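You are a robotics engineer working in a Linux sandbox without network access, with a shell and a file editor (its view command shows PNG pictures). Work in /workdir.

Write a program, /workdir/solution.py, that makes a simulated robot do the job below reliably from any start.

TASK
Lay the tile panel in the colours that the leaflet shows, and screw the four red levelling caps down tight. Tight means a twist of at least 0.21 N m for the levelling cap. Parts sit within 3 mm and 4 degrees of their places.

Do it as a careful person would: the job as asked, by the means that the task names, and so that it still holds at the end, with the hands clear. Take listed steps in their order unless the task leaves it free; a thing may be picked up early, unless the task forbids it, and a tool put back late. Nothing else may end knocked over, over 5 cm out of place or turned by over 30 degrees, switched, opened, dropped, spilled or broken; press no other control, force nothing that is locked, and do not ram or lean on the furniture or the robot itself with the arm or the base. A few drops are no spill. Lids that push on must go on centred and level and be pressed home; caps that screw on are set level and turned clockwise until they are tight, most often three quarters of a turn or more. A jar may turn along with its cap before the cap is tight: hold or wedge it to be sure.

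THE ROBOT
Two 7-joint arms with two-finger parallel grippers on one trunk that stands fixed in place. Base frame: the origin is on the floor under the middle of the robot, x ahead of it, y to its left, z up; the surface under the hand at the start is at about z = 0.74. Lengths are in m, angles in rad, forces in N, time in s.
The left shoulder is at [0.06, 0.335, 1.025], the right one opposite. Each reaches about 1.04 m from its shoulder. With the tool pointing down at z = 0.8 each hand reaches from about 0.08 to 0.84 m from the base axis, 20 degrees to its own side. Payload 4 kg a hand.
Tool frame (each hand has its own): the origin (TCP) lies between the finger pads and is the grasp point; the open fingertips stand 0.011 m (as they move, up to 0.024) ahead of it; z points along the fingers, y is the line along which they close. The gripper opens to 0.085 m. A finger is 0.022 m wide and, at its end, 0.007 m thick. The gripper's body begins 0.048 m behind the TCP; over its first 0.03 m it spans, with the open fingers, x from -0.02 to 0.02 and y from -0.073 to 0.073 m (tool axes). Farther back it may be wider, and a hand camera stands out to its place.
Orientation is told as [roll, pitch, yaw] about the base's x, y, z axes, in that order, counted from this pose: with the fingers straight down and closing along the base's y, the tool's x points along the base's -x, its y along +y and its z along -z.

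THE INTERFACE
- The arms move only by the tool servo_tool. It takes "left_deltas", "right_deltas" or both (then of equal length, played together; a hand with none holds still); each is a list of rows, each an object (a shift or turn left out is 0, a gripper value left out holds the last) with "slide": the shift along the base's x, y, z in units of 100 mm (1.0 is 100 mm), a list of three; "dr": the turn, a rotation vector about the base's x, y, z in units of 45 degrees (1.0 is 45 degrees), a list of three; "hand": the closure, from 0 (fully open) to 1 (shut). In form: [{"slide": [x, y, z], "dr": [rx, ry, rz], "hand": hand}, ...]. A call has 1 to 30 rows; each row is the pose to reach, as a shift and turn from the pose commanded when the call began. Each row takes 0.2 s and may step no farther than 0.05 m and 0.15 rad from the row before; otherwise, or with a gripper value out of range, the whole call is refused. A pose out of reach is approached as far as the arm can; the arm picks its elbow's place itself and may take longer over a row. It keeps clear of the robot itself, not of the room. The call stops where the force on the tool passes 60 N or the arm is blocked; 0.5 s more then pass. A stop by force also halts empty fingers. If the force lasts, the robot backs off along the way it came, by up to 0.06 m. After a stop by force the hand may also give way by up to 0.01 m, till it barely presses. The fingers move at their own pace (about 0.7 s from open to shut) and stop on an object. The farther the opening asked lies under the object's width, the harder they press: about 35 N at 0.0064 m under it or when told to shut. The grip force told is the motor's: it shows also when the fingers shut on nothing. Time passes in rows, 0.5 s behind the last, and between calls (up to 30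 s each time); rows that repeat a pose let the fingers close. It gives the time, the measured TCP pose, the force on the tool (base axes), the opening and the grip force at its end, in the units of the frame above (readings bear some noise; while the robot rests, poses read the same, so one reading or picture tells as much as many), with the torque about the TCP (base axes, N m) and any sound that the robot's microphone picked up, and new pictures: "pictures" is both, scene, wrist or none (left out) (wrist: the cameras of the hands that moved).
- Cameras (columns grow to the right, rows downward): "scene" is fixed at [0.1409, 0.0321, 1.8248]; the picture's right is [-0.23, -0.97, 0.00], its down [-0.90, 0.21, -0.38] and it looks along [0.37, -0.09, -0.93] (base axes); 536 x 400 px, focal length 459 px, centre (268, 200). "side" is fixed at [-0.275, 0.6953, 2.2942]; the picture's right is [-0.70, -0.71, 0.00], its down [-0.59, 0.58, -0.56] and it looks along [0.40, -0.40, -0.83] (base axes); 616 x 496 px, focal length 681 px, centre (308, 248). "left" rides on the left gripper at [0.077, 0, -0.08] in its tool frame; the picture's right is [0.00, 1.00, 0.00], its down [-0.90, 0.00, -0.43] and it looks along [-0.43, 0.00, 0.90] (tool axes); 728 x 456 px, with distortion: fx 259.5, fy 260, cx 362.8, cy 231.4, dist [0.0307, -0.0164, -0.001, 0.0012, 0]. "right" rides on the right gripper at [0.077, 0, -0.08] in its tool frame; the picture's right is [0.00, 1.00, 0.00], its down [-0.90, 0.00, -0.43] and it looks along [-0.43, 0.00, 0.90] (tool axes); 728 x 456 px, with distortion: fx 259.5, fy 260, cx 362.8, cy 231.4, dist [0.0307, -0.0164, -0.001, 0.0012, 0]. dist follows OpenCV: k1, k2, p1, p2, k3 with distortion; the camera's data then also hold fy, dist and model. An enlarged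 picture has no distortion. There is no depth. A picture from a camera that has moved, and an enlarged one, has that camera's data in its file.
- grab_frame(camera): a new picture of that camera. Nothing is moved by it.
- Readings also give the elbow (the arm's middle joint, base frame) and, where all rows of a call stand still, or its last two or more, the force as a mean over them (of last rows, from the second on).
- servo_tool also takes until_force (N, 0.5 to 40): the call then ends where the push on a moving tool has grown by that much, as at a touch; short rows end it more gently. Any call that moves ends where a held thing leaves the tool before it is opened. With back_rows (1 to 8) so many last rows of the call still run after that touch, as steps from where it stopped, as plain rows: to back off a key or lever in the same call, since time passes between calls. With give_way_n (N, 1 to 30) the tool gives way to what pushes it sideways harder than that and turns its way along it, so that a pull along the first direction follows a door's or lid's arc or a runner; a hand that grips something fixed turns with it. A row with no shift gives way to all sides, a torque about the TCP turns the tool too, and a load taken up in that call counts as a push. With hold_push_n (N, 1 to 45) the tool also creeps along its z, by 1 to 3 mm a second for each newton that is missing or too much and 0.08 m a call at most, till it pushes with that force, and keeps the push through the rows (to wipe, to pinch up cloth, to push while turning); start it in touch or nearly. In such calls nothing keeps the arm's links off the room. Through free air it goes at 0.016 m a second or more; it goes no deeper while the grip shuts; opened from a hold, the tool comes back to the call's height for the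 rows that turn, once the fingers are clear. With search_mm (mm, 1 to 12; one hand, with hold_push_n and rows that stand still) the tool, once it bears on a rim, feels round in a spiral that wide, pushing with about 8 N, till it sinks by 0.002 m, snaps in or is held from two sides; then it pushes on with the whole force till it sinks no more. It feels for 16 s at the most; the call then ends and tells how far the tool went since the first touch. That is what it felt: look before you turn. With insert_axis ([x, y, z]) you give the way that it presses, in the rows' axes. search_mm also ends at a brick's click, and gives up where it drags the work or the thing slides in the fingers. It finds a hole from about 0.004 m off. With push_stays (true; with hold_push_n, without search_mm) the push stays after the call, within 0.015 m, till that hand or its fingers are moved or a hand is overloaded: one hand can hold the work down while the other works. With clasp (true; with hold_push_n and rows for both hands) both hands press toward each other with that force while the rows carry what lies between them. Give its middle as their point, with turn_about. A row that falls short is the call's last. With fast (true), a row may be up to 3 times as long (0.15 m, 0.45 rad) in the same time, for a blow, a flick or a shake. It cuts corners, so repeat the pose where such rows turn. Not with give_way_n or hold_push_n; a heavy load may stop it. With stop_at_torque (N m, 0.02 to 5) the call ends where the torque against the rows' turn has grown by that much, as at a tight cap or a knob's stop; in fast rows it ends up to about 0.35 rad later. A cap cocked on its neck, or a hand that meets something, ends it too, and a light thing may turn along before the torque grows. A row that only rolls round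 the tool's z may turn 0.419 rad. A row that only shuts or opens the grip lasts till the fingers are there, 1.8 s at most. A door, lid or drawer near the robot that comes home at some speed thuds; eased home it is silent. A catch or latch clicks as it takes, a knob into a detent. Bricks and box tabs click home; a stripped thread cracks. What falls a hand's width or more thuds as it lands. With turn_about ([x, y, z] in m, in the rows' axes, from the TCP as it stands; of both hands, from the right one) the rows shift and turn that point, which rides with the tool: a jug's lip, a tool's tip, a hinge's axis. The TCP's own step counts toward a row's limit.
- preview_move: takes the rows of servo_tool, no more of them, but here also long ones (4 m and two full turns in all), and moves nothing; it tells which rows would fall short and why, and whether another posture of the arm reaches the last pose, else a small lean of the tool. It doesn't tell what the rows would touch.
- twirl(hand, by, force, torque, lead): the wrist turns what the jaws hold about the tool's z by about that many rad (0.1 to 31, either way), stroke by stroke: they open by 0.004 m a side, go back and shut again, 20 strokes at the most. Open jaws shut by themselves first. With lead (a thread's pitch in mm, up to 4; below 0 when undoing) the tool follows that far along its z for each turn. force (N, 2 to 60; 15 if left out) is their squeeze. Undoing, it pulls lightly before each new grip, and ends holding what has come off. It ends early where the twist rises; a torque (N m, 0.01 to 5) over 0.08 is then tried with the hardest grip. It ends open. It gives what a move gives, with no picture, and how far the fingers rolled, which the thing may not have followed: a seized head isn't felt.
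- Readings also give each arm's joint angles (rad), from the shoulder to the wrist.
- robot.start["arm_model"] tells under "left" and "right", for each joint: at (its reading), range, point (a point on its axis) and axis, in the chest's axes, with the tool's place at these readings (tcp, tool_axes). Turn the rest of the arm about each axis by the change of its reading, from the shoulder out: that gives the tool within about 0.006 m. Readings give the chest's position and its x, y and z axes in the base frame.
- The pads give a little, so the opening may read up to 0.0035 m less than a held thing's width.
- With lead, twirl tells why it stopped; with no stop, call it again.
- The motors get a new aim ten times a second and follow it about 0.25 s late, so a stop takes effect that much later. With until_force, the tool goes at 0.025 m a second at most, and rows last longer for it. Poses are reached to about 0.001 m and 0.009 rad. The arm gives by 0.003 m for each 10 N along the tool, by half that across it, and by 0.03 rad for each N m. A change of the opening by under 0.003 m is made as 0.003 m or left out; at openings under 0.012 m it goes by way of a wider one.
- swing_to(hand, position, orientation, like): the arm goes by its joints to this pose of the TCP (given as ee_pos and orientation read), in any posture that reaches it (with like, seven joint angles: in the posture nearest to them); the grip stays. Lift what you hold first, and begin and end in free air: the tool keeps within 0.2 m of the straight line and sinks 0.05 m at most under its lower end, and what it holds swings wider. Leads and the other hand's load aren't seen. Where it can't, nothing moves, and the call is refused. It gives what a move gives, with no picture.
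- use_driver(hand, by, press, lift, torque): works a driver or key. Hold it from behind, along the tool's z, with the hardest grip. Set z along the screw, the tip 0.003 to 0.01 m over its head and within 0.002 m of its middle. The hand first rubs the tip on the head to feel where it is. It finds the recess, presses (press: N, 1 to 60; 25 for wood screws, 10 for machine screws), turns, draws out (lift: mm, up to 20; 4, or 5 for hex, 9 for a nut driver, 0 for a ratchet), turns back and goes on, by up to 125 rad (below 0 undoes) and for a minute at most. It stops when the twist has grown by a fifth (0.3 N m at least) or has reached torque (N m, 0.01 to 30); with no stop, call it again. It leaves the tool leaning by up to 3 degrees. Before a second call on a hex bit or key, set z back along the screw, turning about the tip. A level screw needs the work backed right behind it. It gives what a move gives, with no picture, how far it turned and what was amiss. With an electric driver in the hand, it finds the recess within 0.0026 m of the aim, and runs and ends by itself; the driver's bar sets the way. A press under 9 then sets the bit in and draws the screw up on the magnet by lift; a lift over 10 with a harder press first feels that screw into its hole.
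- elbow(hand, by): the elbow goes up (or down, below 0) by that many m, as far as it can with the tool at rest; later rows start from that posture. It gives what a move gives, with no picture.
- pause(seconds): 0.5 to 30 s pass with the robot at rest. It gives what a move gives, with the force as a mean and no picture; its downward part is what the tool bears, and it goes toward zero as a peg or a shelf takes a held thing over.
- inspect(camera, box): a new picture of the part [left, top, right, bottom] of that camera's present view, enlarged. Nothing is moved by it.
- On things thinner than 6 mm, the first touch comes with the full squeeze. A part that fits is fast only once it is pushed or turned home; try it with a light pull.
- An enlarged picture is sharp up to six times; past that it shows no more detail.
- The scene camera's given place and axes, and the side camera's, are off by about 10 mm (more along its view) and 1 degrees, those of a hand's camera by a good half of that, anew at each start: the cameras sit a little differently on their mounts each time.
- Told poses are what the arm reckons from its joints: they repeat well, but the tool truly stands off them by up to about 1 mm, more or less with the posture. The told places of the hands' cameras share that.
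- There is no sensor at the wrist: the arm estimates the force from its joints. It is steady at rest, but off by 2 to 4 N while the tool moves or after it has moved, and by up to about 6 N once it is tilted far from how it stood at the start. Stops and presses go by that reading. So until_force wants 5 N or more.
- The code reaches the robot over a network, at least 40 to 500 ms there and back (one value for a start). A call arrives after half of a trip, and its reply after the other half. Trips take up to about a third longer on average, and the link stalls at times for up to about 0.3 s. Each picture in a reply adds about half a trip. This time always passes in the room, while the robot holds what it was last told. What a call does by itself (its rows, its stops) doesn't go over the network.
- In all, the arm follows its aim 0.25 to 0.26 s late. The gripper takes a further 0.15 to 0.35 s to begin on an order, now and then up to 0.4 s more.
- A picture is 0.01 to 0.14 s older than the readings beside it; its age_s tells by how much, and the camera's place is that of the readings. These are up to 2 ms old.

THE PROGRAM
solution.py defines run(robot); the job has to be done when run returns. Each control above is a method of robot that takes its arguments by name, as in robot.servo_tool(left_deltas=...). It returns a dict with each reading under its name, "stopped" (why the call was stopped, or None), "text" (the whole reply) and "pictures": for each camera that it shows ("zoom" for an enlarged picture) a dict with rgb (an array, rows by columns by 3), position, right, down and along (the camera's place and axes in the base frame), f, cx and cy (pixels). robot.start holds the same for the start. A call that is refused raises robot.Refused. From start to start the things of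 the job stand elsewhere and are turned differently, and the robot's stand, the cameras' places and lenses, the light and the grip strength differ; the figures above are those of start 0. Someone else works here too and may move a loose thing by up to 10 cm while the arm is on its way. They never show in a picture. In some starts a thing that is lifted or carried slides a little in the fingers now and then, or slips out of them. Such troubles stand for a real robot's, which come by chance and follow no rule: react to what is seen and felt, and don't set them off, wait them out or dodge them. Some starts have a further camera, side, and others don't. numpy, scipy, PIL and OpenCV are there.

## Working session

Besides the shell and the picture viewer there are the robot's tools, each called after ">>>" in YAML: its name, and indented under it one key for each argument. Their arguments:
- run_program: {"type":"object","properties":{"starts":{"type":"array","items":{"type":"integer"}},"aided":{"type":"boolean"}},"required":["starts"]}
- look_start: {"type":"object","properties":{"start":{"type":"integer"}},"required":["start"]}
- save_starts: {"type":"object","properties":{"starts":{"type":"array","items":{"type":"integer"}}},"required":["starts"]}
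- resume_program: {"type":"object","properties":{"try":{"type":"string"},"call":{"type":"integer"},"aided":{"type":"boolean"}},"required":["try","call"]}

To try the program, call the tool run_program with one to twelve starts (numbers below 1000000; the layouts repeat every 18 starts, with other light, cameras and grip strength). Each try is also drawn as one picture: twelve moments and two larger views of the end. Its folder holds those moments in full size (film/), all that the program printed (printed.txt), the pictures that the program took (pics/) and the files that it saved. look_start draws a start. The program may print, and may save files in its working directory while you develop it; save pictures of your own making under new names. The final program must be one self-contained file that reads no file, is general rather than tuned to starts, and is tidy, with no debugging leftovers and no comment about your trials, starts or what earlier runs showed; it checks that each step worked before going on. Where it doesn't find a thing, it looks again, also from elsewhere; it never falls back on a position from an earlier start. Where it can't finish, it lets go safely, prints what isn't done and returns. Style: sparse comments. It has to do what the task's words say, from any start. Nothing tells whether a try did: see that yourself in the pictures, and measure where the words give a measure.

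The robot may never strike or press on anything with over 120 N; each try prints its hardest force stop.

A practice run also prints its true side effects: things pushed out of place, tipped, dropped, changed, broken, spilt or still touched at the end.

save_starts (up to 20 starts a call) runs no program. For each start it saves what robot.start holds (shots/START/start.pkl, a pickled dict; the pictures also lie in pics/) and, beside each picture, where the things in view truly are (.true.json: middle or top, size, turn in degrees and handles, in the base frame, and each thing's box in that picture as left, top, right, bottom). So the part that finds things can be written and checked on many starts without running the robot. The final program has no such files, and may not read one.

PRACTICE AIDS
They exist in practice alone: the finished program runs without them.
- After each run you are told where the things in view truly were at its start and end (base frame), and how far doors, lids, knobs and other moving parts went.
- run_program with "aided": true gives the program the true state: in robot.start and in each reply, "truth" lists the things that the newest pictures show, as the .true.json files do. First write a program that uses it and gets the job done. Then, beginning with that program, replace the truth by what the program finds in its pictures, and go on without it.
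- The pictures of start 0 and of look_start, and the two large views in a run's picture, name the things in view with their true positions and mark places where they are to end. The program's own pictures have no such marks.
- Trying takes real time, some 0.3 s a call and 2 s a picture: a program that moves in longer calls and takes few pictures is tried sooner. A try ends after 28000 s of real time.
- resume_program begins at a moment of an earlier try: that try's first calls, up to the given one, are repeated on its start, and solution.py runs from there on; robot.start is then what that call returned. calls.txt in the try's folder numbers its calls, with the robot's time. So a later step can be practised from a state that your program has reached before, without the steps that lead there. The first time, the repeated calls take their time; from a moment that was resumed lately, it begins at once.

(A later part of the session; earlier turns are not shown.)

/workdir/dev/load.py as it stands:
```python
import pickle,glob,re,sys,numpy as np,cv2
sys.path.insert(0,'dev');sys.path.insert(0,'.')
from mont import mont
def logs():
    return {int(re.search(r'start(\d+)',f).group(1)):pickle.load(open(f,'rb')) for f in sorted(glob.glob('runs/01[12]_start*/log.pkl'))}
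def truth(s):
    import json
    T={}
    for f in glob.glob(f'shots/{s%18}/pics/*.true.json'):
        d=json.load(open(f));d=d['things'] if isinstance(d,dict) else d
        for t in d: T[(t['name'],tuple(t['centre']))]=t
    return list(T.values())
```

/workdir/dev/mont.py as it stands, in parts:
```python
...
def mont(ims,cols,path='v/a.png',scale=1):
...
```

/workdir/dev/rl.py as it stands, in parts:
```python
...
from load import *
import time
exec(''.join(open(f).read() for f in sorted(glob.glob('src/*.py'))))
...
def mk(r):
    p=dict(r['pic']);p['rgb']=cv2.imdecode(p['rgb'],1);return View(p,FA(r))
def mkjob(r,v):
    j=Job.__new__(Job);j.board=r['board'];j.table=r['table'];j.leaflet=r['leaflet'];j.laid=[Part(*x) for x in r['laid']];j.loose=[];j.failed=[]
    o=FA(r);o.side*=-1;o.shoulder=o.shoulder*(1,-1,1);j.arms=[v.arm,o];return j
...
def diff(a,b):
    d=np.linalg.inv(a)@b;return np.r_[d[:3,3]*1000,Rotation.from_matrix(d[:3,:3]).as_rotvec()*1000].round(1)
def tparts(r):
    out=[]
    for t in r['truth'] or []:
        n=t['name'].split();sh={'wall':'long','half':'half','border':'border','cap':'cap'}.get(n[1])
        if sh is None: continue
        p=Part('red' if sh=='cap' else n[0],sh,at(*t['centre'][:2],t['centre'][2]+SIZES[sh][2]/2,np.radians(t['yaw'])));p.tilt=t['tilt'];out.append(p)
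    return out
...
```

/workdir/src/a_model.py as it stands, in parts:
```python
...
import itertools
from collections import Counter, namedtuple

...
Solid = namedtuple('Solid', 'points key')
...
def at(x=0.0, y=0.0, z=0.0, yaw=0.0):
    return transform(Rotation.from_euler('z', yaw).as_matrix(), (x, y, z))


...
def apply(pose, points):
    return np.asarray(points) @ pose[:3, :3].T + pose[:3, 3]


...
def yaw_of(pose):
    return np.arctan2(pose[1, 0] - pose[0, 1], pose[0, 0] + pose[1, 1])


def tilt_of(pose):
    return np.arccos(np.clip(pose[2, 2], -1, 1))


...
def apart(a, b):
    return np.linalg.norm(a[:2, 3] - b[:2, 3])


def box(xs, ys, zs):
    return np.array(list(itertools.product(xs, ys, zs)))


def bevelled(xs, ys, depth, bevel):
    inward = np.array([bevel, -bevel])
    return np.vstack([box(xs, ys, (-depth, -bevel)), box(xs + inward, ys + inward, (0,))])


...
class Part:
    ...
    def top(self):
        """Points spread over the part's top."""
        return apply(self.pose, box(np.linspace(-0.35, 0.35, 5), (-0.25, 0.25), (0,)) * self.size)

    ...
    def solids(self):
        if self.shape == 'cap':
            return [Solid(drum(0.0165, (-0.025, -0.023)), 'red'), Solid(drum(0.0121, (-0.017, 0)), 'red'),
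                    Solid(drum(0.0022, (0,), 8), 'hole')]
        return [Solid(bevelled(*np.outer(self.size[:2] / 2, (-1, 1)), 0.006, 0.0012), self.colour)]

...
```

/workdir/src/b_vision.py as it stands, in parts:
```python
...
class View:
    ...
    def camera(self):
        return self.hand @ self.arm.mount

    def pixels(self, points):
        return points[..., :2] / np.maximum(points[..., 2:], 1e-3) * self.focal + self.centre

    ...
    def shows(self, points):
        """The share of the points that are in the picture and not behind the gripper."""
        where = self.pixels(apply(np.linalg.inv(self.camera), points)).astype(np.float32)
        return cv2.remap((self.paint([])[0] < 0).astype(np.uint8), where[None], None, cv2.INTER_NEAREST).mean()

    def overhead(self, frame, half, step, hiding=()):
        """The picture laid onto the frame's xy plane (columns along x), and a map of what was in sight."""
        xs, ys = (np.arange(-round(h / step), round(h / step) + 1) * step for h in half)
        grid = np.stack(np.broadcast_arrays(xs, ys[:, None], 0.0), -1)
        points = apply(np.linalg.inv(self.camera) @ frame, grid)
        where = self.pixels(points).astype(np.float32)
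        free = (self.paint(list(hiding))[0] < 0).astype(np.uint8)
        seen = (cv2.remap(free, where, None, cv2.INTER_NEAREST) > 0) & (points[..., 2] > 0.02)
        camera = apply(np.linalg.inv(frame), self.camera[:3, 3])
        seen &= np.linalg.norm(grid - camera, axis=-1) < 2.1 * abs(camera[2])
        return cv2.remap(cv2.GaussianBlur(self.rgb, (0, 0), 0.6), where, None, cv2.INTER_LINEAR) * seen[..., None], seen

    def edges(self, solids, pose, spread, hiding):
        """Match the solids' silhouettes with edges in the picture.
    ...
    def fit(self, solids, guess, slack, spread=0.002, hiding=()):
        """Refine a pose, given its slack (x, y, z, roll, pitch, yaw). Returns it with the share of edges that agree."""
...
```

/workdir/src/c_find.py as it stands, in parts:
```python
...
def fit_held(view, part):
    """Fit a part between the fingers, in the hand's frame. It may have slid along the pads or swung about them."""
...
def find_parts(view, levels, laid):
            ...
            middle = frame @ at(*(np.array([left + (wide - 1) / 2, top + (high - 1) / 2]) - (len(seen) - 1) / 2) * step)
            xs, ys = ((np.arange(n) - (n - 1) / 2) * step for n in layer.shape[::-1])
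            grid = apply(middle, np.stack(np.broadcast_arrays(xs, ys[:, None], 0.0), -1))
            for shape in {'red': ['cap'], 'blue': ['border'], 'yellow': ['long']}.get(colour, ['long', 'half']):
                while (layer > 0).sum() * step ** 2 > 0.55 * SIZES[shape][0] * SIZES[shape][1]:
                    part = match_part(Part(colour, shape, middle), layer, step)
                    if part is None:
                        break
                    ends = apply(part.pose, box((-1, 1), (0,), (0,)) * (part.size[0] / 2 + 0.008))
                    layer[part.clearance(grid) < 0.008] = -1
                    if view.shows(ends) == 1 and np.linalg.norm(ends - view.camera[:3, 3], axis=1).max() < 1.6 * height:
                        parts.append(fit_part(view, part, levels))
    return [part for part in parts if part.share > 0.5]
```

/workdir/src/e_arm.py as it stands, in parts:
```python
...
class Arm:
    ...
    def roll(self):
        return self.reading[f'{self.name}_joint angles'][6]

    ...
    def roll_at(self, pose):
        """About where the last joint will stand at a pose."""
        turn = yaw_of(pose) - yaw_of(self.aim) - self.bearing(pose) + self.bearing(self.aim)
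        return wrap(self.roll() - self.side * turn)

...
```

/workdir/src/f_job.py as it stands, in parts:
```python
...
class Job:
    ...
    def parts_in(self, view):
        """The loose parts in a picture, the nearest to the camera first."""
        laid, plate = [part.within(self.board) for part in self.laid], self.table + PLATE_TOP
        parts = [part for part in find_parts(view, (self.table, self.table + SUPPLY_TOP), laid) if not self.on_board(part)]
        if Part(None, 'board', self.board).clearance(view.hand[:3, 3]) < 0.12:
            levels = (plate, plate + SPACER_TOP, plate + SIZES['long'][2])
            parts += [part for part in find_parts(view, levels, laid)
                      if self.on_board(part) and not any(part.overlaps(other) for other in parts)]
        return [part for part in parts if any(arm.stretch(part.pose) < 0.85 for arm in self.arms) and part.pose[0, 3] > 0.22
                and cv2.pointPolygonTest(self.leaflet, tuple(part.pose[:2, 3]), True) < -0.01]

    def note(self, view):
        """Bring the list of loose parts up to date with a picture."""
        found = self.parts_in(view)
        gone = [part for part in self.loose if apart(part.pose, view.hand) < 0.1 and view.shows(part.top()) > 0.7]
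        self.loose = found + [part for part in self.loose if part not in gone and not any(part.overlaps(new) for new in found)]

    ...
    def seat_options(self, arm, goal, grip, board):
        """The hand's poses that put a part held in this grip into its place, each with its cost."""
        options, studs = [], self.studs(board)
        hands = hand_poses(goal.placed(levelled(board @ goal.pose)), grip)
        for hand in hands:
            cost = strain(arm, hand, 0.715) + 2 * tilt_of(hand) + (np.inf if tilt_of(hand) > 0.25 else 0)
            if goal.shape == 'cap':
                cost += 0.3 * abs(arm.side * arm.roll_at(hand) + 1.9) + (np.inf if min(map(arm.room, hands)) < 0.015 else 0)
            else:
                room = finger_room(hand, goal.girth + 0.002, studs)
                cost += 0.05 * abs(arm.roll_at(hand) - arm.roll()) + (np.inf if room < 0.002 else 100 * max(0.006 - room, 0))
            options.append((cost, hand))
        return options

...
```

```bash
cd /workdir && nproc && free -g | head -2 && cut -c1-200 runs/013_start0/trace.txt | sed -n 1,140p
```

```text
2
               total        used        free      shared  buff/cache   available
Mem:               3           0           3           0           0           3
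   3.2  view 0 overlook right [0.6002 -0.2397 1.0298 y-1.574 t0.003] q7 1.09 res [ 0.2  0.3 -0.2] call 2
   5.1  view 1 overlook right [0.5495 -0.4203 1.0300 y-1.571 t0.000] q7 1.41 res [-0.5 -0.3  0. ] call 4
  10.2  view 2 overlook left [0.6000 0.2401 1.0296 y1.567 t0.005] q7 1.29 res [ 0.   0.1 -0.4] call 7
  12.2  view 3 overlook left [0.5496 0.4206 1.0302 y1.567 t0.005] q7 1.64 res [-0.4  0.6  0.2] call 9
  17.6  view 4 overlook right [0.5498 -0.0199 1.0301 y-1.571 t0.002] q7 0.72 res [-0.2  0.1  0.1] call 12
  17.6   spot_board [0.5314 0.0139 0.7608 y-1.560 t0.011] 0.8
  22.4  view 5 calibrate right [0.5316 0.0141 0.8596 y0.083 t0.302] q7 2.27 res [ 0.2  0.2 -0.4] call 14
  22.4   spot_board [0.5327 0.0132 0.7601 y-1.556 t0.010] 0.77
  26.5  view 6 calibrate right [0.5313 0.0139 0.8602 y-1.289 t0.304] q7 0.48 res [-0.1 -0.   0.2] call 16
  26.5   spot_board [0.5341 0.0132 0.7604 y-1.560 t0.008] 0.73
  30.1  view 7 calibrate right [0.5317 0.0138 0.8598 y-2.365 t0.300] q7 -0.17 res [ 0.3 -0.1 -0.2] call 18
  30.1   spot_board [0.5337 0.0126 0.7598 y-1.562 t0.009] 0.7
  34.8  view 8 calibrate right [0.5314 0.0135 0.8603 y1.989 t0.299] q7 -1.65 res [ 0.  -0.4  0.3] call 20
  34.8   spot_board [0.5329 0.0137 0.7596 y-1.560 t0.006] 0.68
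  34.8   board True 0.67 [-0.  -0.1 -0.1 -0.4  0.   2.2]
  34.8   board True 0.7 [-0.1  0.1 -0.1  0.5 -0.7 -2.3]
  34.8   board True 0.72 [ 0.3 -0.   0.4  0.4  1.6  0.5]
  34.8   board True 0.76 [-0.1 -0.  -0.1 -0.3  0.  -1. ]
  34.8   board True 0.79 [-0.6 -0.3  0.2 -0.2 -0.9  0.6]
  34.8 mount right [-3.2  0.8 -1.6 -0.3 14.6 -1. ] [1.05 1.03 0.92] [0.5330 0.0137 0.7619 y-1.553 t0.000]
  43.4  view 9 overlook left [0.5497 0.0199 1.0300 y1.574 t0.006] q7 0.85 res [-0.3 -0.1 -0.7] call 23
  43.4   spot_board [0.5338 0.0168 0.7557 y-1.538 t0.008] 0.79
  47.9  view 10 calibrate left [0.5340 0.0168 0.8607 y0.099 t0.303] q7 2.06 res [ 0.2 -0.  -0. ] call 25
  47.9   spot_board [0.5352 0.0185 0.7550 y-1.540 t0.012] 0.79
  51.6  view 11 calibrate left [0.5343 0.0172 0.8615 y1.260 t0.301] q7 1.18 res [0.5 0.4 0.8] call 27
  51.6   spot_board [0.5329 0.0146 0.7536 y-1.537 t0.007] 0.74
  56.1  view 12 calibrate left [0.5338 0.0173 0.8607 y3.039 t0.299] q7 -0.38 res [ 0.   0.5 -0. ] call 29
  56.1   spot_board [0.5301 0.0136 0.7551 y-1.542 t0.012] 0.73
  60.6  view 13 calibrate left [0.5341 0.0169 0.8609 y-1.524 t0.301] q7 -2.12 res [0.3 0.1 0.2] call 31
  60.6   spot_board [0.5371 0.0135 0.7552 y-1.541 t0.008] 0.75
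  60.6   board True 0.74 [ 0.  -0.1  0.1  0.2  0.3 -0.5]
  60.6   board True 0.73 [ 0.1  0.1 -0.  -0.2 -0.2  0.2]
  60.6   board True 0.76 [-0.   0.  -0.3  0.2  0.1  0. ]
  60.6   board True 0.79 [-0.  -0.   0.1  0.1  0.   0.7]
  60.6   board True 0.78 [ 0.2  0.2  0.5 -0.2 -0.1  0.8]
  60.6 mount left [-1.7  2.4 -6.9  4.1  1.  14.8] [1.05 1.03 0.92] [0.5339 0.0148 0.7615 y-1.551 t0.000]
  70.5  view 14 read_leaflet left [0.5805 0.0801 1.0506 y-0.000 t0.600] q7 2.03 res [0.5 0.1 0.4] call 34
  70.5   sees g h 0.474 -0.276 0.752 t0 q0.98; w h 0.506 -0.404 0.752 t0 q0.92; b b 0.563 -0.349 0.752 t0 q0.97; b b 0.611 -0.342 0.761 t0 q0.96; r c 0.667 -0.316 0.765 t0 q0.92; r c 0.670 -0.252 0.77
  70.5   sees g h 0.477 -0.270 0.752 t0 q0.91; y l 0.429 -0.426 0.752 t0 q0.64; b b 0.565 -0.344 0.761 t0 q0.96; b b 0.612 -0.341 0.761 t0 q0.97; r c 0.666 -0.312 0.774 t0 q0.89; r c 0.670 -0.360 0.77
  70.5   sees g l 0.584 0.328 0.761 t0 q0.95; g l 0.510 0.341 0.752 t0 q0.93; w l 0.656 0.319 0.761 t0 q0.97
  70.5   sees g l 0.584 0.328 0.761 t0 q0.96; g l 0.513 0.337 0.761 t0 q0.96; w l 0.655 0.318 0.761 t0 q0.95; w l 0.419 0.423 0.757 t6 q0.87
  70.5   sees g h 0.476 -0.270 0.761 t8 q0.85; b b 0.563 -0.340 0.761 t0 q0.92; b b 0.612 -0.351 0.752 t0 q0.95; r c 0.668 -0.358 0.774 t0 q0.59; r c 0.664 -0.313 0.774 t0 q0.93; r c 0.668 -0.253 0.77
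  70.5   sees g l 0.587 0.339 0.752 t0 q0.93; g l 0.513 0.348 0.752 t0 q0.99; w l 0.660 0.330 0.752 t0 q0.92
  70.5 stock 13 b b 0.565 -0.344 0.761 t0 q0.96; g l 0.584 0.328 0.761 t0 q0.96; g l 0.513 0.337 0.761 t0 q0.96; b b 0.612 -0.341 0.761 t0 q0.97; g h 0.477 -0.270 0.752 t0 q0.91; w l 0.655 0.318 0.761
  70.5 pull_near
  70.5 pull_near -> [0. 0. 0.]
  70.5 ==== install green long tile [-0.0725 -0.0575] call 34
  85.3  view 15 fetch left [0.5129 0.3375 0.8400 y1.447 t0.004] q7 1.53 res [ 0.3  0.5 -0.2] call 36
  85.3   sees g l 0.513 0.337 0.761 t0 q0.93; w l 0.655 0.318 0.761 t0 q0.84
  85.3 pick left green long tile [0.5129 0.3367 0.7612 y1.442 t0.000] grip [  0.   -0.  -16.8] open 0.059 stretch 0.457
  91.7   lower ends 0.2 mm above
  94.9  view 16 pick left [0.5129 0.3368 0.8280 y1.445 t0.004] q7 1.51 res [ 0.   0.1 -0.3] call 42
  94.9   held [ -0.8   0.  -16.9   0.    2.    0. ] -> [ -0.2   1.  -18.9  -0.1 -18.6  -1.4] 0.84
  94.9   picked True w 0.0448
  98.5  view 17 hover left [0.4759 0.0866 0.8301 y1.592 t0.017] q7 0.90 res [-0.1 -0.1 -0.3] call 44
  98.5   held [ -0.2   1.  -18.9  -0.1 -18.6  -1.4] -> [ -0.    0.5 -18.9  -0.1 -18.6  -1.5] 0.91
  98.5   board True 0.72 [-0.3 -0.2 -0.5 -0.2  0.3 -0.4]
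 105.0   lower ends 1.0 mm above
 107.7  view 18 install left [0.4755 0.0869 0.8361 y1.593 t0.021] q7 0.90 res [ 0.3  0.1 -0.1] call 49
 107.7   board True 0.74 [ 0.1 -0.2  0.2  0.1  0.2 -0.1]
 107.7   seated green long tile True [ 0.2  0.3 -0.   0.  -0.   1.5] 0.9
 107.7 ==== install white long tile [ 0.0725 -0.0575] call 49
 110.5  view 19 fetch left [0.6555 0.3189 0.8398 y1.442 t0.003] q7 1.55 res [ 0.1  0.9 -0.4] call 51
 110.5   sees g l 0.580 0.329 0.752 t0 q0.86; w l 0.656 0.318 0.761 t0 q0.92
 110.5 pick left white long tile [0.6558 0.3184 0.7612 y1.442 t0.000] grip [  0.    0.  -16.8] open 0.059 stretch 0.599
 116.7   lower ends -0.7 mm above
 119.8  view 20 pick left [0.6562 0.3181 0.8284 y1.442 t0.003] q7 1.54 res [ 0.4 -0.3  0.4] call 57
 119.8   held [ -0.    0.  -16.6   0.    2.    0. ] -> [  0.8   0.9 -18.8   0.  -16.5  -0.9] 0.86
 119.8   picked True w 0.0448
 124.2  view 21 hover left [0.4783 -0.0589 0.8303 y1.589 t0.023] q7 0.72 res [-0.   0.2  0.3] call 59
 124.2   held [  0.8   0.9 -18.8   0.  -16.5  -0.9] -> [  0.8   0.5 -18.8   0.  -16.5  -1.8] 0.93
 124.2   board True 0.74 [-0.1  0.4 -0.  -0.  -0.6  0.3]
 130.7   lower ends 0.8 mm above
 133.3  view 22 install left [0.4786 -0.0595 0.8363 y1.590 t0.019] q7 0.72 res [ 0.2 -0.4  0.1] call 64
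 133.3   board True 0.75 [ 0.1 -0.4 -0.  -0.  -0.  -0.9]
 133.3   seated white long tile True [ 0.3  0.2 -0.   0.   0.  -0.1] 0.95
 133.3 ==== install white half tile [-0.10875 -0.0075 ] call 64
 139.5  view 23 fetch right [0.5062 -0.4044 0.8401 y1.665 t0.005] q7 -1.33 res [ 0.2  0.1 -0.1] call 67
 139.5   sees g h 0.478 -0.269 0.761 t6 q0.86; w h 0.509 -0.397 0.761 t3 q0.84; b b 0.568 -0.340 0.752 t0 q0.90; r c 0.669 -0.361 0.774 t0 q0.75; r c 0.673 -0.409 0.774 t0 q0.79
 139.5 pick right white half tile [0.5090 -0.3969 0.7612 y1.657 t0.051] grip [ -0.    0.  -16.8] open 0.059 stretch 0.456
 146.9   lower ends 0.2 mm above
 150.0  view 24 pick right [0.5089 -0.3958 0.8308 y1.662 t0.052] q7 -1.43 res [-0.1  0.2  0.5] call 73
 150.0   held [  0.2   0.  -17.2   0.   -0.7   0. ] -> [  0.2   0.9 -17.2   0.   -0.7   0. ] 0.93
 150.0   picked True w 0.0448
 155.6  view 25 hover right [0.5225 0.1233 0.8279 y-1.552 t0.003] q7 0.48 res [-0.6 -0.4 -0.5] call 75
 155.6   held [  0.2   0.9 -17.2   0.   -0.7   0. ] -> [  0.3  -1.2 -17.2   0.   -0.8   0. ] 0.82
 155.6   board True 0.67 [ 1.8 -1.   0.2  0.2  0.2 -3.1]
 162.1    call servo_tool right stopped in row 23 (right hand): the force on the tool changed by as much as was asked; the commanded pose now lies on the row's line, as far along as the tool got {'sto
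 162.1   lower ends 5.9 mm above
 164.7  view 26 install right [0.5245 0.1220 0.8365 y-1.552 t0.000] q7 0.50 res [-0.4  0.5  0.3] call 80
 164.7   board True 0.67 [-0.1 -0.2  0.   0.  -0.  -0.3]
 164.7   seated white half tile True [ 1.5 -0.1 -0.5 -4.9 43.   3. ] 0.85
 164.7 ==== install yellow long tile [ 0.     -0.0075] call 80
 164.7 survey
 172.0  view 27 overlook left [0.5310 0.4392 1.0294 y1.571 t0.005] q7 1.80 res [0. 0. 0.] call 83
 174.0  view 28 overlook left [0.5293 0.2396 1.0308 y1.574 t0.005] q7 1.34 res [0. 0. 0.] call 85
 176.3  view 29 overlook left [0.5300 0.0206 1.0300 y1.567 t0.003] q7 0.95 res [ 0.   0.6 -0.2] call 87
 176.3   board True 0.81 [-1.4  1.1 -0.1 -0.1 -0.1  4.1]
 182.8  view 30 overlook right [0.5298 -0.4390 1.0298 y-1.574 t0.003] q7 1.44 res [0. 0. 0.] call 90
 184.7  view 31 overlook right [0.5299 -0.2397 1.0300 y-1.569 t0.002] q7 1.03 res [-0.1  0.3 -0.2] call 92
 186.8  view 32 overlook right [0.5292 -0.0203 1.0305 y-1.569 t0.002] q7 0.69 res [-0.8 -0.3  0.3] call 94
 186.8   board True 0.8 [ 1.3 -0.1  0.1  0.  -0.2 -1.8]
 186.8   sees w l 0.416 0.421 0.752 t0 q0.86
 186.8   sees g l 0.584 0.328 0.761 t0 q0.96; w l 0.419 0.423 0.761 t7 q0.87
 186.8   sees g l 0.587 0.339 0.752 t0 q0.92
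 186.8   sees g h 0.479 -0.272 0.761 t0 q0.99; y l 0.428 -0.420 0.752 t0 q0.62; b b 0.565 -0.345 0.761 t0 q0.96; b b 0.612 -0.341 0.761 t0 q0.97; r c 0.669 -0.311 0.765 t0 q0.86; r c 0.670 -0.360 0.77
 186.8   sees g h 0.478 -0.273 0.761 t0 q0.96; y l 0.423 -0.410 0.752 t0 q0.84; b b 0.565 -0.349 0.752 t0 q0.97; b b 0.611 -0.342 0.761 t0 q0.94; r c 0.668 -0.316 0.765 t0 q0.87; r c 0.672 -0.365 0.76
 186.8   sees g h 0.477 -0.270 0.761 t8 q0.86; b b 0.565 -0.355 0.752 t0 q0.94; b b 0.611 -0.343 0.761 t0 q0.94; r c 0.669 -0.360 0.774 t0 q0.63; r c 0.664 -0.313 0.774 t0 q0.89; r c 0.669 -0.253 0.77
 186.8 stock 10 b b 0.565 -0.345 0.761 t0 q0.96; b b 0.612 -0.341 0.761 t0 q0.97; g h 0.479 -0.272 0.761 t0 q0.99; y l 0.428 -0.420 0.752 t0 q0.62; w l 0.416 0.421 0.752 t0 q0.86; r c 0.670 -0.360 0.7
 198.4  view 33 fetch right [0.4277 -0.4207 0.8406 y-1.337 t0.000] q7 1.38 res [-0.5 -0.3  0.4] call 96
 198.4   sees y l 0.427 -0.405 0.761 t0 q0.97; b b 0.565 -0.345 0.761 t6 q0.85
 198.4 pick right yellow long tile [0.4271 -0.4053 0.7612 y-1.335 t0.000] grip [-20.   -0.  -16.8] open 0.059 stretch 0.388
 204.9   lower ends -0.1 mm above
 207.8  view 34 pick right [0.4315 -0.4249 0.8287 y-1.337 t0.004] q7 1.37 res [-0.3 -0.2  0.4] call 102
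 207.8   held [-20.1   0.  -17.    0.    2.    0. ] -> [-20.2  -0.9 -17.   -0.    2.   -0.6] 0.77
 207.8   picked True w 0.0451
 212.0  view 35 hover right [0.5275 -0.0065 0.8288 y-1.553 t0.006] q7 0.57 res [0.2 0.4 0.4] call 104
 212.0   held [-20.2  -0.9 -17.   -0.    2.   -0.6] -> [-19.5  -1.3 -17.   -0.    2.   -1.2] 0.78
 212.0   board True 0.71 [ 0.6 -0.1  0.   0.1  0.2 -0.2]
 219.4    call servo_tool right stopped in row 23 (right hand): the force on the tool changed by as much as was asked; the commanded pose now lies on the row's line, as far along as the tool got {'sto
 219.4   lower ends 5.9 mm above
 222.0  view 36 install right [0.5276 -0.0067 0.8367 y-1.553 t0.004] q7 0.59 res [-0.4  0.1  0.5] call 109
 222.0   board True 0.64 [-0.8 -0.5  0.2  0.  -0.1 -0.4]
 222.0   seated yellow long tile True [ 0.2 -0.3 -0.  -0.   0.   6.2] 0.93
 222.0 ==== install green half tile [ 0.10875 -0.0075 ] call 109
 225.3  view 37 fetch right [0.4779 -0.2714 0.8401 y-3.021 t0.004] q7 -0.27 res [-0.8  0.1 -0.1] call 111
 225.3   sees g h 0.476 -0.273 0.759 t3 q0.85; b b 0.565 -0.345 0.761 t0 q0.95
 225.3 pick right green half tile [0.4760 -0.2732 0.7591 y-3.022 t0.047] grip [  0.    0.  -16.8] open 0.059 stretch 0.410
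 232.1   lower ends -0.3 mm above
 235.1  view 38 pick right [0.4743 -0.2724 0.8294 y-3.020 t0.047] q7 -0.28 res [0. 0. 0.] call 117
 235.1   held [ -0.6   0.  -16.6   0.   -0.5   0. ] -> [  1.2  -0.1 -16.5   0.   -0.5   0.1] 0.83
 235.1   picked True w 0.0448
 238.3  view 39 hover right [0.5276 -0.0944 0.8279 y-1.555 t0.006] q7 0.66 res [ 0.3 -0.4 -0.2] call 119
 238.3   held [  1.2  -0.1 -16.5   0.   -0.5   0.1] -> [ -0.8  -1.4 -16.8   0.  -44.9   0.2] 0.85
 238.3   board True 0.68 [ 0.4  0.6 -0.1  0.  -0.3 -1.3]
 245.5    call servo_tool right stopped in row 22 (right hand): the force on the tool changed by as much as was asked; the commanded pose now lies on the row's line, as far along as the tool got {'sto
 245.5   lower ends 6.4 mm above
 247.9  view 40 install right [0.5293 -0.0975 0.8365 y-1.553 t0.045] q7 0.70 res [-0.6  0.3  0.3] call 124
 247.9   board True 0.69 [-0.1 -0.2 -0.   0.   0.   1.3]
 247.9   seated green half tile True [ 1.8 -0.3 -1.7  1.9 36.1  0.5] 0.85
```

```bash
cd /workdir && cat dev/e4.py; echo ------; cat dev/e5.py; echo -----; cat dev/mont.py; ls runs/013_start0
```

```text
def run(robot):
    b=B(robot)
    b.go('left',[0.45,0.40,1.0],[0,0,0])
    for h,c,yaw,(u,v),off in (('left',(0.514,0.335),83,(-72.5,-57.5),0),('left',(0.656,0.317),83,(72.5,-57.5),0),('right',(0.429,-0.405),-76,(0,-7.5),0.017)):
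        a=np.radians(yaw);ax=np.array([np.cos(a),np.sin(a)]);g=np.array(c)+off*ax+(np.array([0,0.001]) if h=='left' else 0)
        b.go(h,[*g,0.86],[0,0,a],hand=1-0.058/0.085);b.snap(h)
        b.go(h,[*g,0.80]);b.go(h,[*g,0.761+0.0218-0.005],step=0.01);b.show(h,'down')
        b.grip(h,1-0.037/0.085);b.show(h,'grip')
        b.go(h,[*g,0.84],step=0.02);b.show(h,'lift');b.snap(h)
        a=np.radians(91.28 if h=='left' else -88.72);ax=np.array([np.cos(a),np.sin(a)]);g=bp(h,u,v)+off*ax
        b.go(h,[*g,0.84],[0,0,a]);b.go(h,[*g,0.822]);b.snap(h);b.show(h,'hover')
        b.go(h,[*g,0.800],step=0.004,until_force=6);b.show(h,'low');b.snap(h)
        b.go(h,[*g,0.785],step=0.001,until_force=5);b.show(h,'touch')
        b.grip(h,1-0.049/0.085);b.show(h,'open')
        b.go(h,[*g,0.86]);r=b.snap(h);print([t for t in r['truth'] if 'wall' in t['name'] and abs(t['centre'][1])<0.2])
        if u>0: b.go(h,[0.45,0.40,1.0],[0,0,0.5])
    h='right';g=np.array([0.666,-0.312])
    b.go(h,[*g,0.86],[0,0,-1.5],hand=1-0.045/0.085);b.snap(h)
    b.go(h,[*g,0.80]);b.go(h,[*g,0.774+0.024-0.012],step=0.01);b.grip(h,1.0);b.show(h,'cap')
    b.go(h,[*g,0.85]);b.snap(h);b.snap(h,[280,190,450,296])
    g=bp(h,0,-32.5);b.go(h,[*g,0.85]);b.go(h,[*g,0.83]);b.snap(h,[280,190,450,296]);b.show(h,'hover')
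    b.go(h,[*g,0.805],step=0.001,until_force=5);b.show(h,'touch');b.snap(h,[280,190,450,296])
    print('MARK')
    for k in range(14):
        b.last=robot.twirl(hand=h,by=1.57,force=15,torque=0.08,lead=0.7);b.show(h,'twirl')
        r=robot.grab_frame(camera=h);print([t for t in r['truth'] if 'cap' in t['name'] and abs(t['centre'][1])<0.2])
        if b.last['stopped']: break
    b.snap(h,[280,190,450,296])
------
def run(robot):
    robot.start.update(robot.pause(seconds=0.5))
    b=B(robot);h='right'
    def cap(): return [(t['centre'][2],t['yaw']) for t in robot.grab_frame(camera=h)['truth'] if ('cap' in t['name'] or 'backer' in t['name']) and abs(t['centre'][1])<0.2]
    p=np.array([0.5013,0.0127,0.812])
    for y in (2.0,3.5,5.0): b.go(h,p,[0,0,y])
    b.last=robot.twirl(hand=h,by=12,force=15,torque=0.3,lead=1.5);b.show(h);print(b.last['right_joint angles'],cap());b.sync(h)
    b.snap(h,[280,190,450,296])
    b.last=robot.twirl(hand=h,by=1,force=15,torque=0.3,lead=1.5);b.show(h);print(cap());b.sync(h)
    q=b.last['right_joint angles'][6];yaw=b.last['right_orientation'][2]
    for k in range(3):
        yaw+=(2-q)/3;b.go(h,p,[0,0,yaw])
    b.grip(h,1.0);o=[]
    for k in range(36):
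        yaw-=0.06
        b.go(h,p,[0,0,yaw]);r=b.last
        o.append((r[h+'_torque'][2],round(r[h+'_gripper_width']*1000,1),[l[:60] for l in r['text'].split('\n') if not l.startswith(('left_','right_','chest','clock','right joints'))] or ''))
    print(o,cap())
    b.grip(h,0.5);b.go(h,p+[0,0,0.05]);b.grip(h,1.0)
    b.last=robot.swing_to(hand=h,position=[0.6,0.0,0.87],orientation=[0,0,-1.57]);b.sync(h)
    b.go(h,[*bp(h,0,125),0.85],[0,0,-1.55]);b.go(h,[*bp(h,0,125),0.775]);b.go(h,[*bp(h,0,35),0.775],step=0.006,until_force=25);b.show(h)
    b.go(h,[*bp(h,0,45),0.775]);b.go(h,[*bp(h,0,45),0.87])
-----
import pickle,sys,numpy as np,cv2
from PIL import Image
def mont(ims,cols,path='v/a.png',scale=1):
    h=max(i.shape[0] for i in ims);w=max(i.shape[1] for i in ims)
    rows=(len(ims)+cols-1)//cols;M=np.zeros((rows*h,cols*w,3),'u1')
    for k,i in enumerate(ims):
        if i.ndim==2: i=np.dstack([i]*3)
        M[k//cols*h:k//cols*h+i.shape[0],k%cols*w:k%cols*w+i.shape[1]]=np.clip(i,0,255)
    if scale!=1: M=cv2.resize(M,None,fx=scale,fy=scale,interpolation=cv2.INTER_AREA if scale<1 else cv2.INTER_CUBIC)
    Image.fromarray(M).save(path)
calls.txt
film
film.png
pics
printed.txt
solution.py
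trace.txt
views.pkl
```

```bash
cd /workdir && cat > dev/u1.py <<'E'
exec(open('dev/rl.py').read());from mont import mont
V=pickle.load(open('dev/013_start0.pkl','rb'))
ims=[]
for i in (15,23,37,33):
    r=V[i];v=mk(r);j=mkjob(r,v)
    P=j.parts_in(v);p=min(P,key=lambda p:apart(p.pose,v.hand))
    q=Part(p.colour,p.shape,at(*p.pose[:2,3],r['table']+0.021,yaw_of(p.pose)))
    pose,sh=v.fit(q.solids(),q.pose,(0.01,0.01,1e-4,5e-4,5e-4,0.1),0.003);print(i,p,sh,p.share,np.degrees(tilt_of(p.pose)))
    z=5
    im0=cv2.resize(v.raw,None,fx=z,fy=z,interpolation=cv2.INTER_CUBIC).clip(0,255).astype('u1')
    im=im0.copy()
    pts,pl,w,e=v.edges(q.solids(),pose,0.0005,())
    for c in v.pixels(apply(np.linalg.inv(v.camera)@pose,pts)): cv2.circle(im,tuple(np.round((c+.5)*z-.5).astype(int)),1,(255,0,0),-1)
    c=((v.pixels(apply(np.linalg.inv(v.camera),pose[:3,3]))+.5)*z).astype(int)
    ims.append(im[max(c[1]-400,0):c[1]+500,c[0]-300:c[0]+300])
mont(ims,4,scale=0.8)
E
python3 dev/u1.py
```

```text
15 green long tile 0.8550584105664026 0.8558567435709789 0.0010524421713817434
23 white half tile 0.8001722441745698 0.8400374754175683 3.0167197614966126
37 green half tile 0.7459530782465821 0.8586429214450546 2.732567100177491
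33 yellow long tile 0.9672712115539621 0.9676664905294693 5.6076747409169626e-05
```

View /workdir/v/a.png

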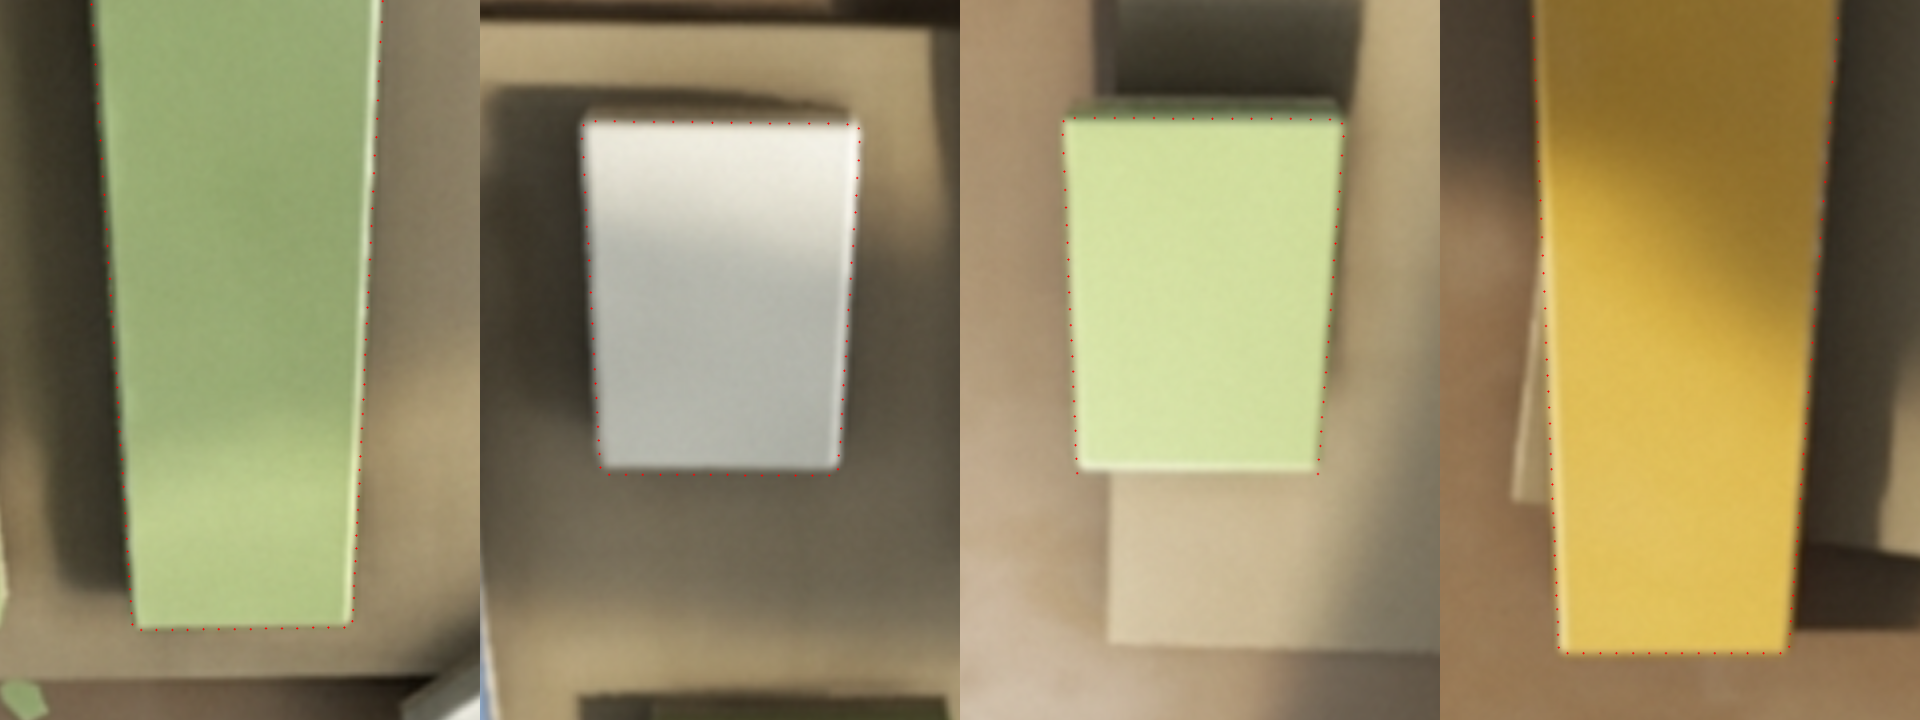

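```bash
cd /workdir && cat > dev/u2.py <<'E'
exec(open('dev/rl.py').read())
rows=[]
data=[]
for f in ('dev/013_start0.pkl','dev/013_start3.pkl'):
    V=pickle.load(open(f,'rb'))
    for r in V:
        if r['who'] not in('fetch','overlook','review','install') or r['board'] is None: continue
        v=mk(r)
        for p in tparts(r):
            if p.shape=='cap' or p.tilt>1 or v.shows(p.top())<1: continue
            if np.linalg.norm(p.pose[:3,3]-v.camera[:3,3])>1.5*(v.camera[2,3]-0.76): continue
            p.pose[2,3]+=r['B'][2,3]-0.761
            if p.pose[2,3]>0.79: continue
            kind='laid' if p.pose[2,3]>0.768 else ('near' if v.hand[2,3]<0.9 else 'far')
            data.append((kind,v,p))
print(Counter(k for k,_,_ in data))
for inset,depth,bev in ((0,6,1.2),(0.3,6,1.2),(0.3,3,1.2),(0.3,1.21,1.2),(0,1.21,1.2),(0.5,0.51,0.5),(0.3,0.51,0.5),(0.7,0.01,0.005),(0.3,12,1.2)):
    out={}
    for kind,v,p in data:
        s=[Solid(bevelled(*np.outer(p.size[:2]/2-inset/1000,(-1,1)),depth/1000,bev/1000),p.colour)]
        pose,sh=v.fit(s,p.pose,(0.01,0.01,1e-4,5e-4,5e-4,0.1),0.004)
        out.setdefault(kind,[]).append((sh,apart(pose,p.pose)*1000))
    print(inset,depth,bev,' | '.join('%s q50 %.2f q10 %.2f min %.2f e50 %.1f emax %.1f'%(k,np.median(np.array(o)[:,0]),np.percentile(np.array(o)[:,0],10),np.array(o)[:,0].min(),np.median(np.array(o)[:,1]),np.array(o)[:,1].max()) for k,o in sorted(out.items())))
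E
time python3 dev/u2.py
```

```text
Counter({'laid': 201, 'near': 34, 'far': 25})
0 6 1.2 far q50 0.89 q10 0.74 min 0.63 e50 1.5 emax 3.5 | laid q50 0.74 q10 0.49 min 0.35 e50 1.2 emax 5.9 | near q50 0.87 q10 0.59 min 0.49 e50 1.0 emax 3.7
0.3 6 1.2 far q50 0.91 q10 0.82 min 0.63 e50 1.2 emax 3.2 | laid q50 0.80 q10 0.59 min 0.37 e50 1.1 emax 5.2 | near q50 0.93 q10 0.61 min 0.56 e50 0.9 emax 4.0
0.3 3 1.2 far q50 0.95 q10 0.80 min 0.73 e50 0.8 emax 1.4 | laid q50 0.88 q10 0.70 min 0.53 e50 0.9 emax 3.4 | near q50 0.95 q10 0.60 min 0.35 e50 0.9 emax 3.3
0.3 1.21 1.2 far q50 0.92 q10 0.74 min 0.71 e50 1.0 emax 2.2 | laid q50 0.88 q10 0.72 min 0.58 e50 0.8 emax 2.5 | near q50 0.94 q10 0.68 min 0.40 e50 0.7 emax 3.9
0 1.21 1.2 far q50 0.96 q10 0.81 min 0.53 e50 0.9 emax 2.0 | laid q50 0.91 q10 0.73 min 0.57 e50 0.8 emax 2.7 | near q50 0.91 q10 0.63 min 0.41 e50 0.8 emax 2.4
0.5 0.51 0.5 far q50 0.87 q10 0.69 min 0.64 e50 1.2 emax 2.8 | laid q50 0.83 q10 0.66 min 0.53 e50 0.8 emax 2.1 | near q50 0.89 q10 0.65 min 0.37 e50 0.8 emax 4.6
0.3 0.51 0.5 far q50 0.93 q10 0.74 min 0.72 e50 1.2 emax 2.7 | laid q50 0.89 q10 0.74 min 0.62 e50 0.8 emax 2.3 | near q50 0.95 q10 0.69 min 0.42 e50 0.8 emax 2.8
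0.7 0.01 0.005 far q50 0.81 q10 0.66 min 0.55 e50 1.5 emax 3.3 | laid q50 0.77 q10 0.60 min 0.50 e50 0.9 emax 2.3 | near q50 0.78 q10 0.66 min 0.35 e50 0.9 emax 3.3
0.3 12 1.2 far q50 0.92 q10 0.71 min 0.60 e50 1.1 emax 8.4 | laid q50 0.74 q10 0.44 min 0.25 e50 1.1 emax 10.3 | near q50 0.94 q10 0.75 min 0.47 e50 0.9 emax 3.8
real	1m17.084s
user	1m13.344s
sys	0m0.558s
```

```bash
cd /workdir && python3 - <<'E'
import re
def sub(f,a,b):
    s=open(f).read(); assert s.count(a)==1,(f,a,s.count(a)); open(f,'w').write(s.replace(a,b))
sub('src/a_model.py',"from collections import Counter, namedtuple","from collections import namedtuple")
sub('src/a_model.py',"return [Solid(bevelled(*np.outer(self.size[:2] / 2, (-1, 1)), 0.006, 0.0012), self.colour)]",
 "return [Solid(bevelled(*np.outer(self.size[:2] / 2 - 0.0002, (-1, 1)), 0.0016, 0.001), self.colour)]")
sub('src/b_vision.py','''    def overhead(self, frame''','''    def takes_in(self, part):
        """Whether all of a part at this pose would be in sight, and near enough to be made out."""
        ends = apply(part.pose, box((-1, 1), (0,), (0,)) * (part.size[0] / 2 + 0.008))
        sights = self.camera[:3, 3] - ends
        return self.shows(ends) == 1 and np.all(np.linalg.norm(sights, axis=1) < 1.75 * sights[:, 2])

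    def overhead(self, frame''')
sub('src/c_find.py','''                    ends = apply(part.pose, box((-1, 1), (0,), (0,)) * (part.size[0] / 2 + 0.008))
''','')
sub('src/c_find.py',"if view.shows(ends) == 1 and np.linalg.norm(ends - view.camera[:3, 3], axis=1).max() < 1.6 * height:","if view.takes_in(part):")
sub('src/f_job.py',"apart(part.pose, view.hand) < 0.1 and view.shows(part.top()) > 0.7]","apart(part.pose, view.hand) < 0.06 and view.takes_in(part)]")
sub('src/f_job.py','"""The loose parts in a picture, the nearest to the camera first."""','"""The loose parts in a picture."""')
sub('src/f_job.py','''                cost += 0.3 * abs(arm.side * arm.roll_at(hand) + 1.9) + (np.inf if min(map(arm.room, hands)) < 0.015 else 0)
''','''                there = apart(hand, arm.aim) < 0.02
                cost += 3 * abs(arm.roll_at(hand) - arm.roll()) if there else 0.3 * abs(arm.side * arm.roll_at(hand) + 1.9)
                cost += np.inf if min(map(arm.room, hands)) < 0.015 else 0
''')
E
sed -i 's/^import time$/import time;from collections import Counter/' dev/rl.py
cat > dev/u3.py <<'E'
exec(open('dev/rl.py').read())
for f in ('dev/013_start0.pkl','dev/013_start3.pkl'):
    V=pickle.load(open(f,'rb'))
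    for r in V:
        if r['who']=='fetch' and r['read'][r['hand']+'_ee_pos'][2]<0.9:
            v=mk(r);j=mkjob(r,v);j.table=r['B'][2,3]-0.021;P=j.parts_in(v);T=tparts(r)
            if not P: print(r['i'],'none');continue
            p=min(P,key=lambda p:apart(p.pose,v.hand));t=min(T,key=lambda t:apart(t.pose,p.pose))
            print(r['i'],p.colour,p.shape,'%.2f'%p.share,((p.pose-t.pose)[:3,3]*1000).round(1),'tilt %.1f/%d'%(np.degrees(tilt_of(p.pose)),t.tilt),end='   ')
        if r['who']=='pick':
            v=mk(r);h=Part(*r['held']);g=fit_held(v,h);print('held %.2f'%g.share,diff(h.pose,g.pose))
E
python3 dev/u3.py; grep -n -B6 -A14 DROPPED runs/013_start0/trace.txt | cut -c1-220
```

```text
15 green long 0.96 [-0.8  0.1  0.1] tilt 0.0/0   held 0.86 [ -1.    0.7  -1.7  -0.1 -16.   -1.3]
19 white long 0.98 [-0.1 -0.1  0.1] tilt 0.0/0   held 0.87 [ -1.2   0.6  -1.6  -0.  -12.8  -1.1]
23 white half 0.94 [ 0.1 -0.1  0.8] tilt 0.0/0   held 0.87 [ -1.4  -0.1   0.6   0.  -44.2   0.1]
33 yellow long 0.97 [-1.1 -0.1  0.8] tilt 0.0/0   held 0.83 [ 0.2 -0.4  0.  -0.  -0.  -0.7]
37 green half 0.88 [-0.5 -0.3  0.8] tilt 0.0/0   held 0.83 [ -0.1   0.1   0.    0.  -55.4  -0.2]
41 white long 0.96 [-0.1  0.7  0.1] tilt 0.0/0   held 0.84 [ 0.7  0.  -0.   0.   0.  -1.1]
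45 green long 0.95 [-0.5  0.2  0.1] tilt 0.0/0   held 0.81 [ 0.6 -0.2 -0.  -0.   0.  -0.4]
50 blue border 0.98 [-1.  -0.1  0.8] tilt 0.0/0   held 0.95 [-0.1 -0.7 -0.  -0.   0.  -0.2]
53 blue border 0.96 [-0.7 -0.1  0.8] tilt 0.0/0   held 0.96 [ 0.8 -0.7 -0.  -0.   0.  -0.1]
57 blue border 0.87 [-0.9 -0.9 -2.2] tilt 7.1/8   held 0.87 [-1.  -0.8  3.1  0.  17.7  0.1]
66 red cap 0.79 [ 0.3 -0.4  1.3] tilt 0.0/0   held 0.85 [-0.1 -0.2 -0.   0.  -0.   0. ]
71 red cap 0.82 [ 0.  -0.5  1.3] tilt 0.0/0   held 0.81 [-0.9 -0.3 -0.  -0.  -0.   0. ]
76 red cap 0.81 [-0.   0.3  1.3] tilt 0.0/0   held 0.89 [ 0.1 -0.1 -0.   0.   0.  -0. ]
82 red cap 0.73 [ 0.4 -0.   1.3] tilt 0.0/0   84 red cap 0.80 [ 0.1 -0.3  1.3] tilt 0.0/0   held 0.85 [ 0.4 -0.2 -0.   0.  -0.  -0. ]
15 green long 0.98 [-1.2  0.5  0.6] tilt 0.0/0   held 0.93 [ 0.1  0.6 -0.   0.   0.   0.3]
19 white long 0.98 [-0.6  0.6  0.6] tilt 0.0/0   held 0.98 [ 0.5  0.5 -0.  -0.  -0.  -0.1]
23 white half 0.99 [ 0.  -0.5  0.6] tilt 0.0/0   held 0.80 [ 1.  -0.2  0.  -0.  -0.  -0. ]
25 white half 0.87 [-0.8  2.  -0.2] tilt 10.6/10   held 0.89 [ -1.8   0.2   0.7   0.  -55.5   0.1]
35 yellow long 0.98 [-0.5 -0.2  0.6] tilt 0.0/0   held 0.94 [ 0.8 -0.1 -0.   0.  -0.  -0.4]
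39 green half 0.96 [ 0.5 -1.   0.6] tilt 0.0/0   held 0.87 [  0.3  -0.4  -0.4   0.  -65.   -0.2]
43 white long 0.98 [-0.5  0.5  0.6] tilt 0.0/0   held 0.75 [ 0.7  1.2 -0.   0.   0.1  1.2]
47 green long 0.97 [-0.8  0.6  0.6] tilt 0.0/0   held 0.93 [ 0.3  0.7 -0.   0.   0.  -0.6]
51 blue border 0.95 [ 0.2 -1.2  0.6] tilt 0.0/0   held 0.95 [ 0.1 -0.2 -0.  -0.   0.  -0.6]
53 blue border 0.97 [-0.4  0.5  0.6] tilt 0.0/0   held 0.97 [ 0.4  0.3  0.  -0.  -0.   0.3]
57 blue border 0.97 [0.9 0.2 0.6] tilt 0.0/0   held 0.94 [ 1.  -0.2  0.   0.  -0.  -0.2]
59 blue border 0.97 [0.2 0.6 0.6] tilt 0.0/0   held 0.96 [ 0.1  0.3  0.   0.  -0.   0.3]
67 red cap 0.80 [ 0.  -1.   1.1] tilt 0.0/0   held 0.84 [ 0.7 -0.1 -0.  -0.   0.  -0. ]
71 red cap 0.83 [ 0.3 -0.8  1.1] tilt 0.0/0   held 0.84 [-0.  -0.1 -0.   0.   0.   0. ]
73 red cap 0.86 [0.5 0.9 1.1] tilt 0.0/0   held 0.92 [ 1.1  0.2 -0.   0.   0.  -0. ]
77 red cap 0.85 [0.  0.1 1.1] tilt 0.0/0   held 0.83 [-0.1  0.  -0.   0.  -0.  -0. ]
82 red cap 0.81 [-0.2 -0.9  1.1] tilt 0.0/0   held 0.87 [-0.5  0.1 -0.   0.   0.  -0. ]
84 red cap 0.85 [-1.   0.5  1.1] tilt 0.0/0   held 0.87 [-0.1  0.4 -0.   0.   0.  -0. ]
179- 311.9 pick right blue border tile [0.6117 -0.3415 0.7612 y-1.489 t0.000] grip [  0.   0. -19.] open 0.034 stretch 0.555
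180- 319.0   lower ends -0.4 mm above
181- 322.1  view 51 pick right [0.6125 -0.3418 0.8305 y-1.491 t0.003] q7 1.25 res [ 0.8 -0.3 -0.2] call 166
182- 322.1   held [ -0.4   0.  -19.5   0.    0.    0. ] -> [ -0.3  -1.4 -22.4   0.  -30.   -0.6] 0.81
183- 322.1   picked True w 0.0199
184- 324.9    call servo_tool right stopped in row 6 (right hand): the held thing left the tool; the commanded pose is now the measured one {'stopped in row 6 (right hand)': 'the held thing left the tool; the commanded p
185: 324.9 !!!! DROPPED [0.6137 -0.1381 0.8315 y-1.522 t0.012] w 0.0101
186- 327.7  view 52 install right [0.6134 -0.1377 0.9402 y-1.522 t0.003] q7 0.98 res [-0.3  0.4  0. ] call 170
187- 327.7   sees b b 0.562 -0.354 0.752 t0 q0.93; b b 0.611 -0.188 0.763 t8 q0.85; r c 0.672 -0.405 0.772 t15 q0.59; r c 0.667 -0.355 0.776 t10 q0.66; r c 0.664 -0.312 0.774 t0 q0.79; r c 0.669 -0.252 0.774 t0 q0.81
188- 333.9  view 53 fetch right [0.5619 -0.3552 0.8400 y-1.490 t0.002] q7 1.23 res [0. 0. 0.] call 172
189- 333.9   sees b b 0.564 -0.345 0.761 t0 q0.90; r c 0.669 -0.360 0.774 t0 q0.76; r c 0.665 -0.312 0.774 t0 q0.85; r c 0.670 -0.252 0.774 t0 q0.73
190- 333.9 pick right blue border tile [0.5642 -0.3446 0.7612 y-1.488 t0.000] grip [  0.   0. -19.] open 0.034 stretch 0.508
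191- 339.9   lower ends 0.5 mm above
192- 343.0  view 54 pick right [0.5643 -0.3440 0.8314 y-1.482 t0.000] q7 1.22 res [0.1 0.6 0.7] call 178
193- 343.0   held [  0.9   0.  -19.5   0.    0.    0. ] -> [  1.9  -1.5 -22.4   0.  -27.7  -0.6] 0.83
194- 343.0   picked True w 0.0199
195- 347.2  view 55 hover right [0.6142 0.0904 0.8338 y-1.553 t0.030] q7 0.78 res [0.  0.9 0.2] call 180
196- 347.2   held [  1.9  -1.5 -22.4   0.  -27.7  -0.6] -> [  2.5  -1.8 -22.3   0.  -27.7  -1.2] 0.89
197- 347.2   board True 0.64 [ 1.1 -0.9  0.   0.1  0.3  1.5]
198- 353.7   lower ends 2.7 mm above
199- 356.5  view 56 install right [0.6136 0.0888 0.8364 y-1.548 t0.026] q7 0.79 res [ 0.  -0.3  0.2] call 185
```

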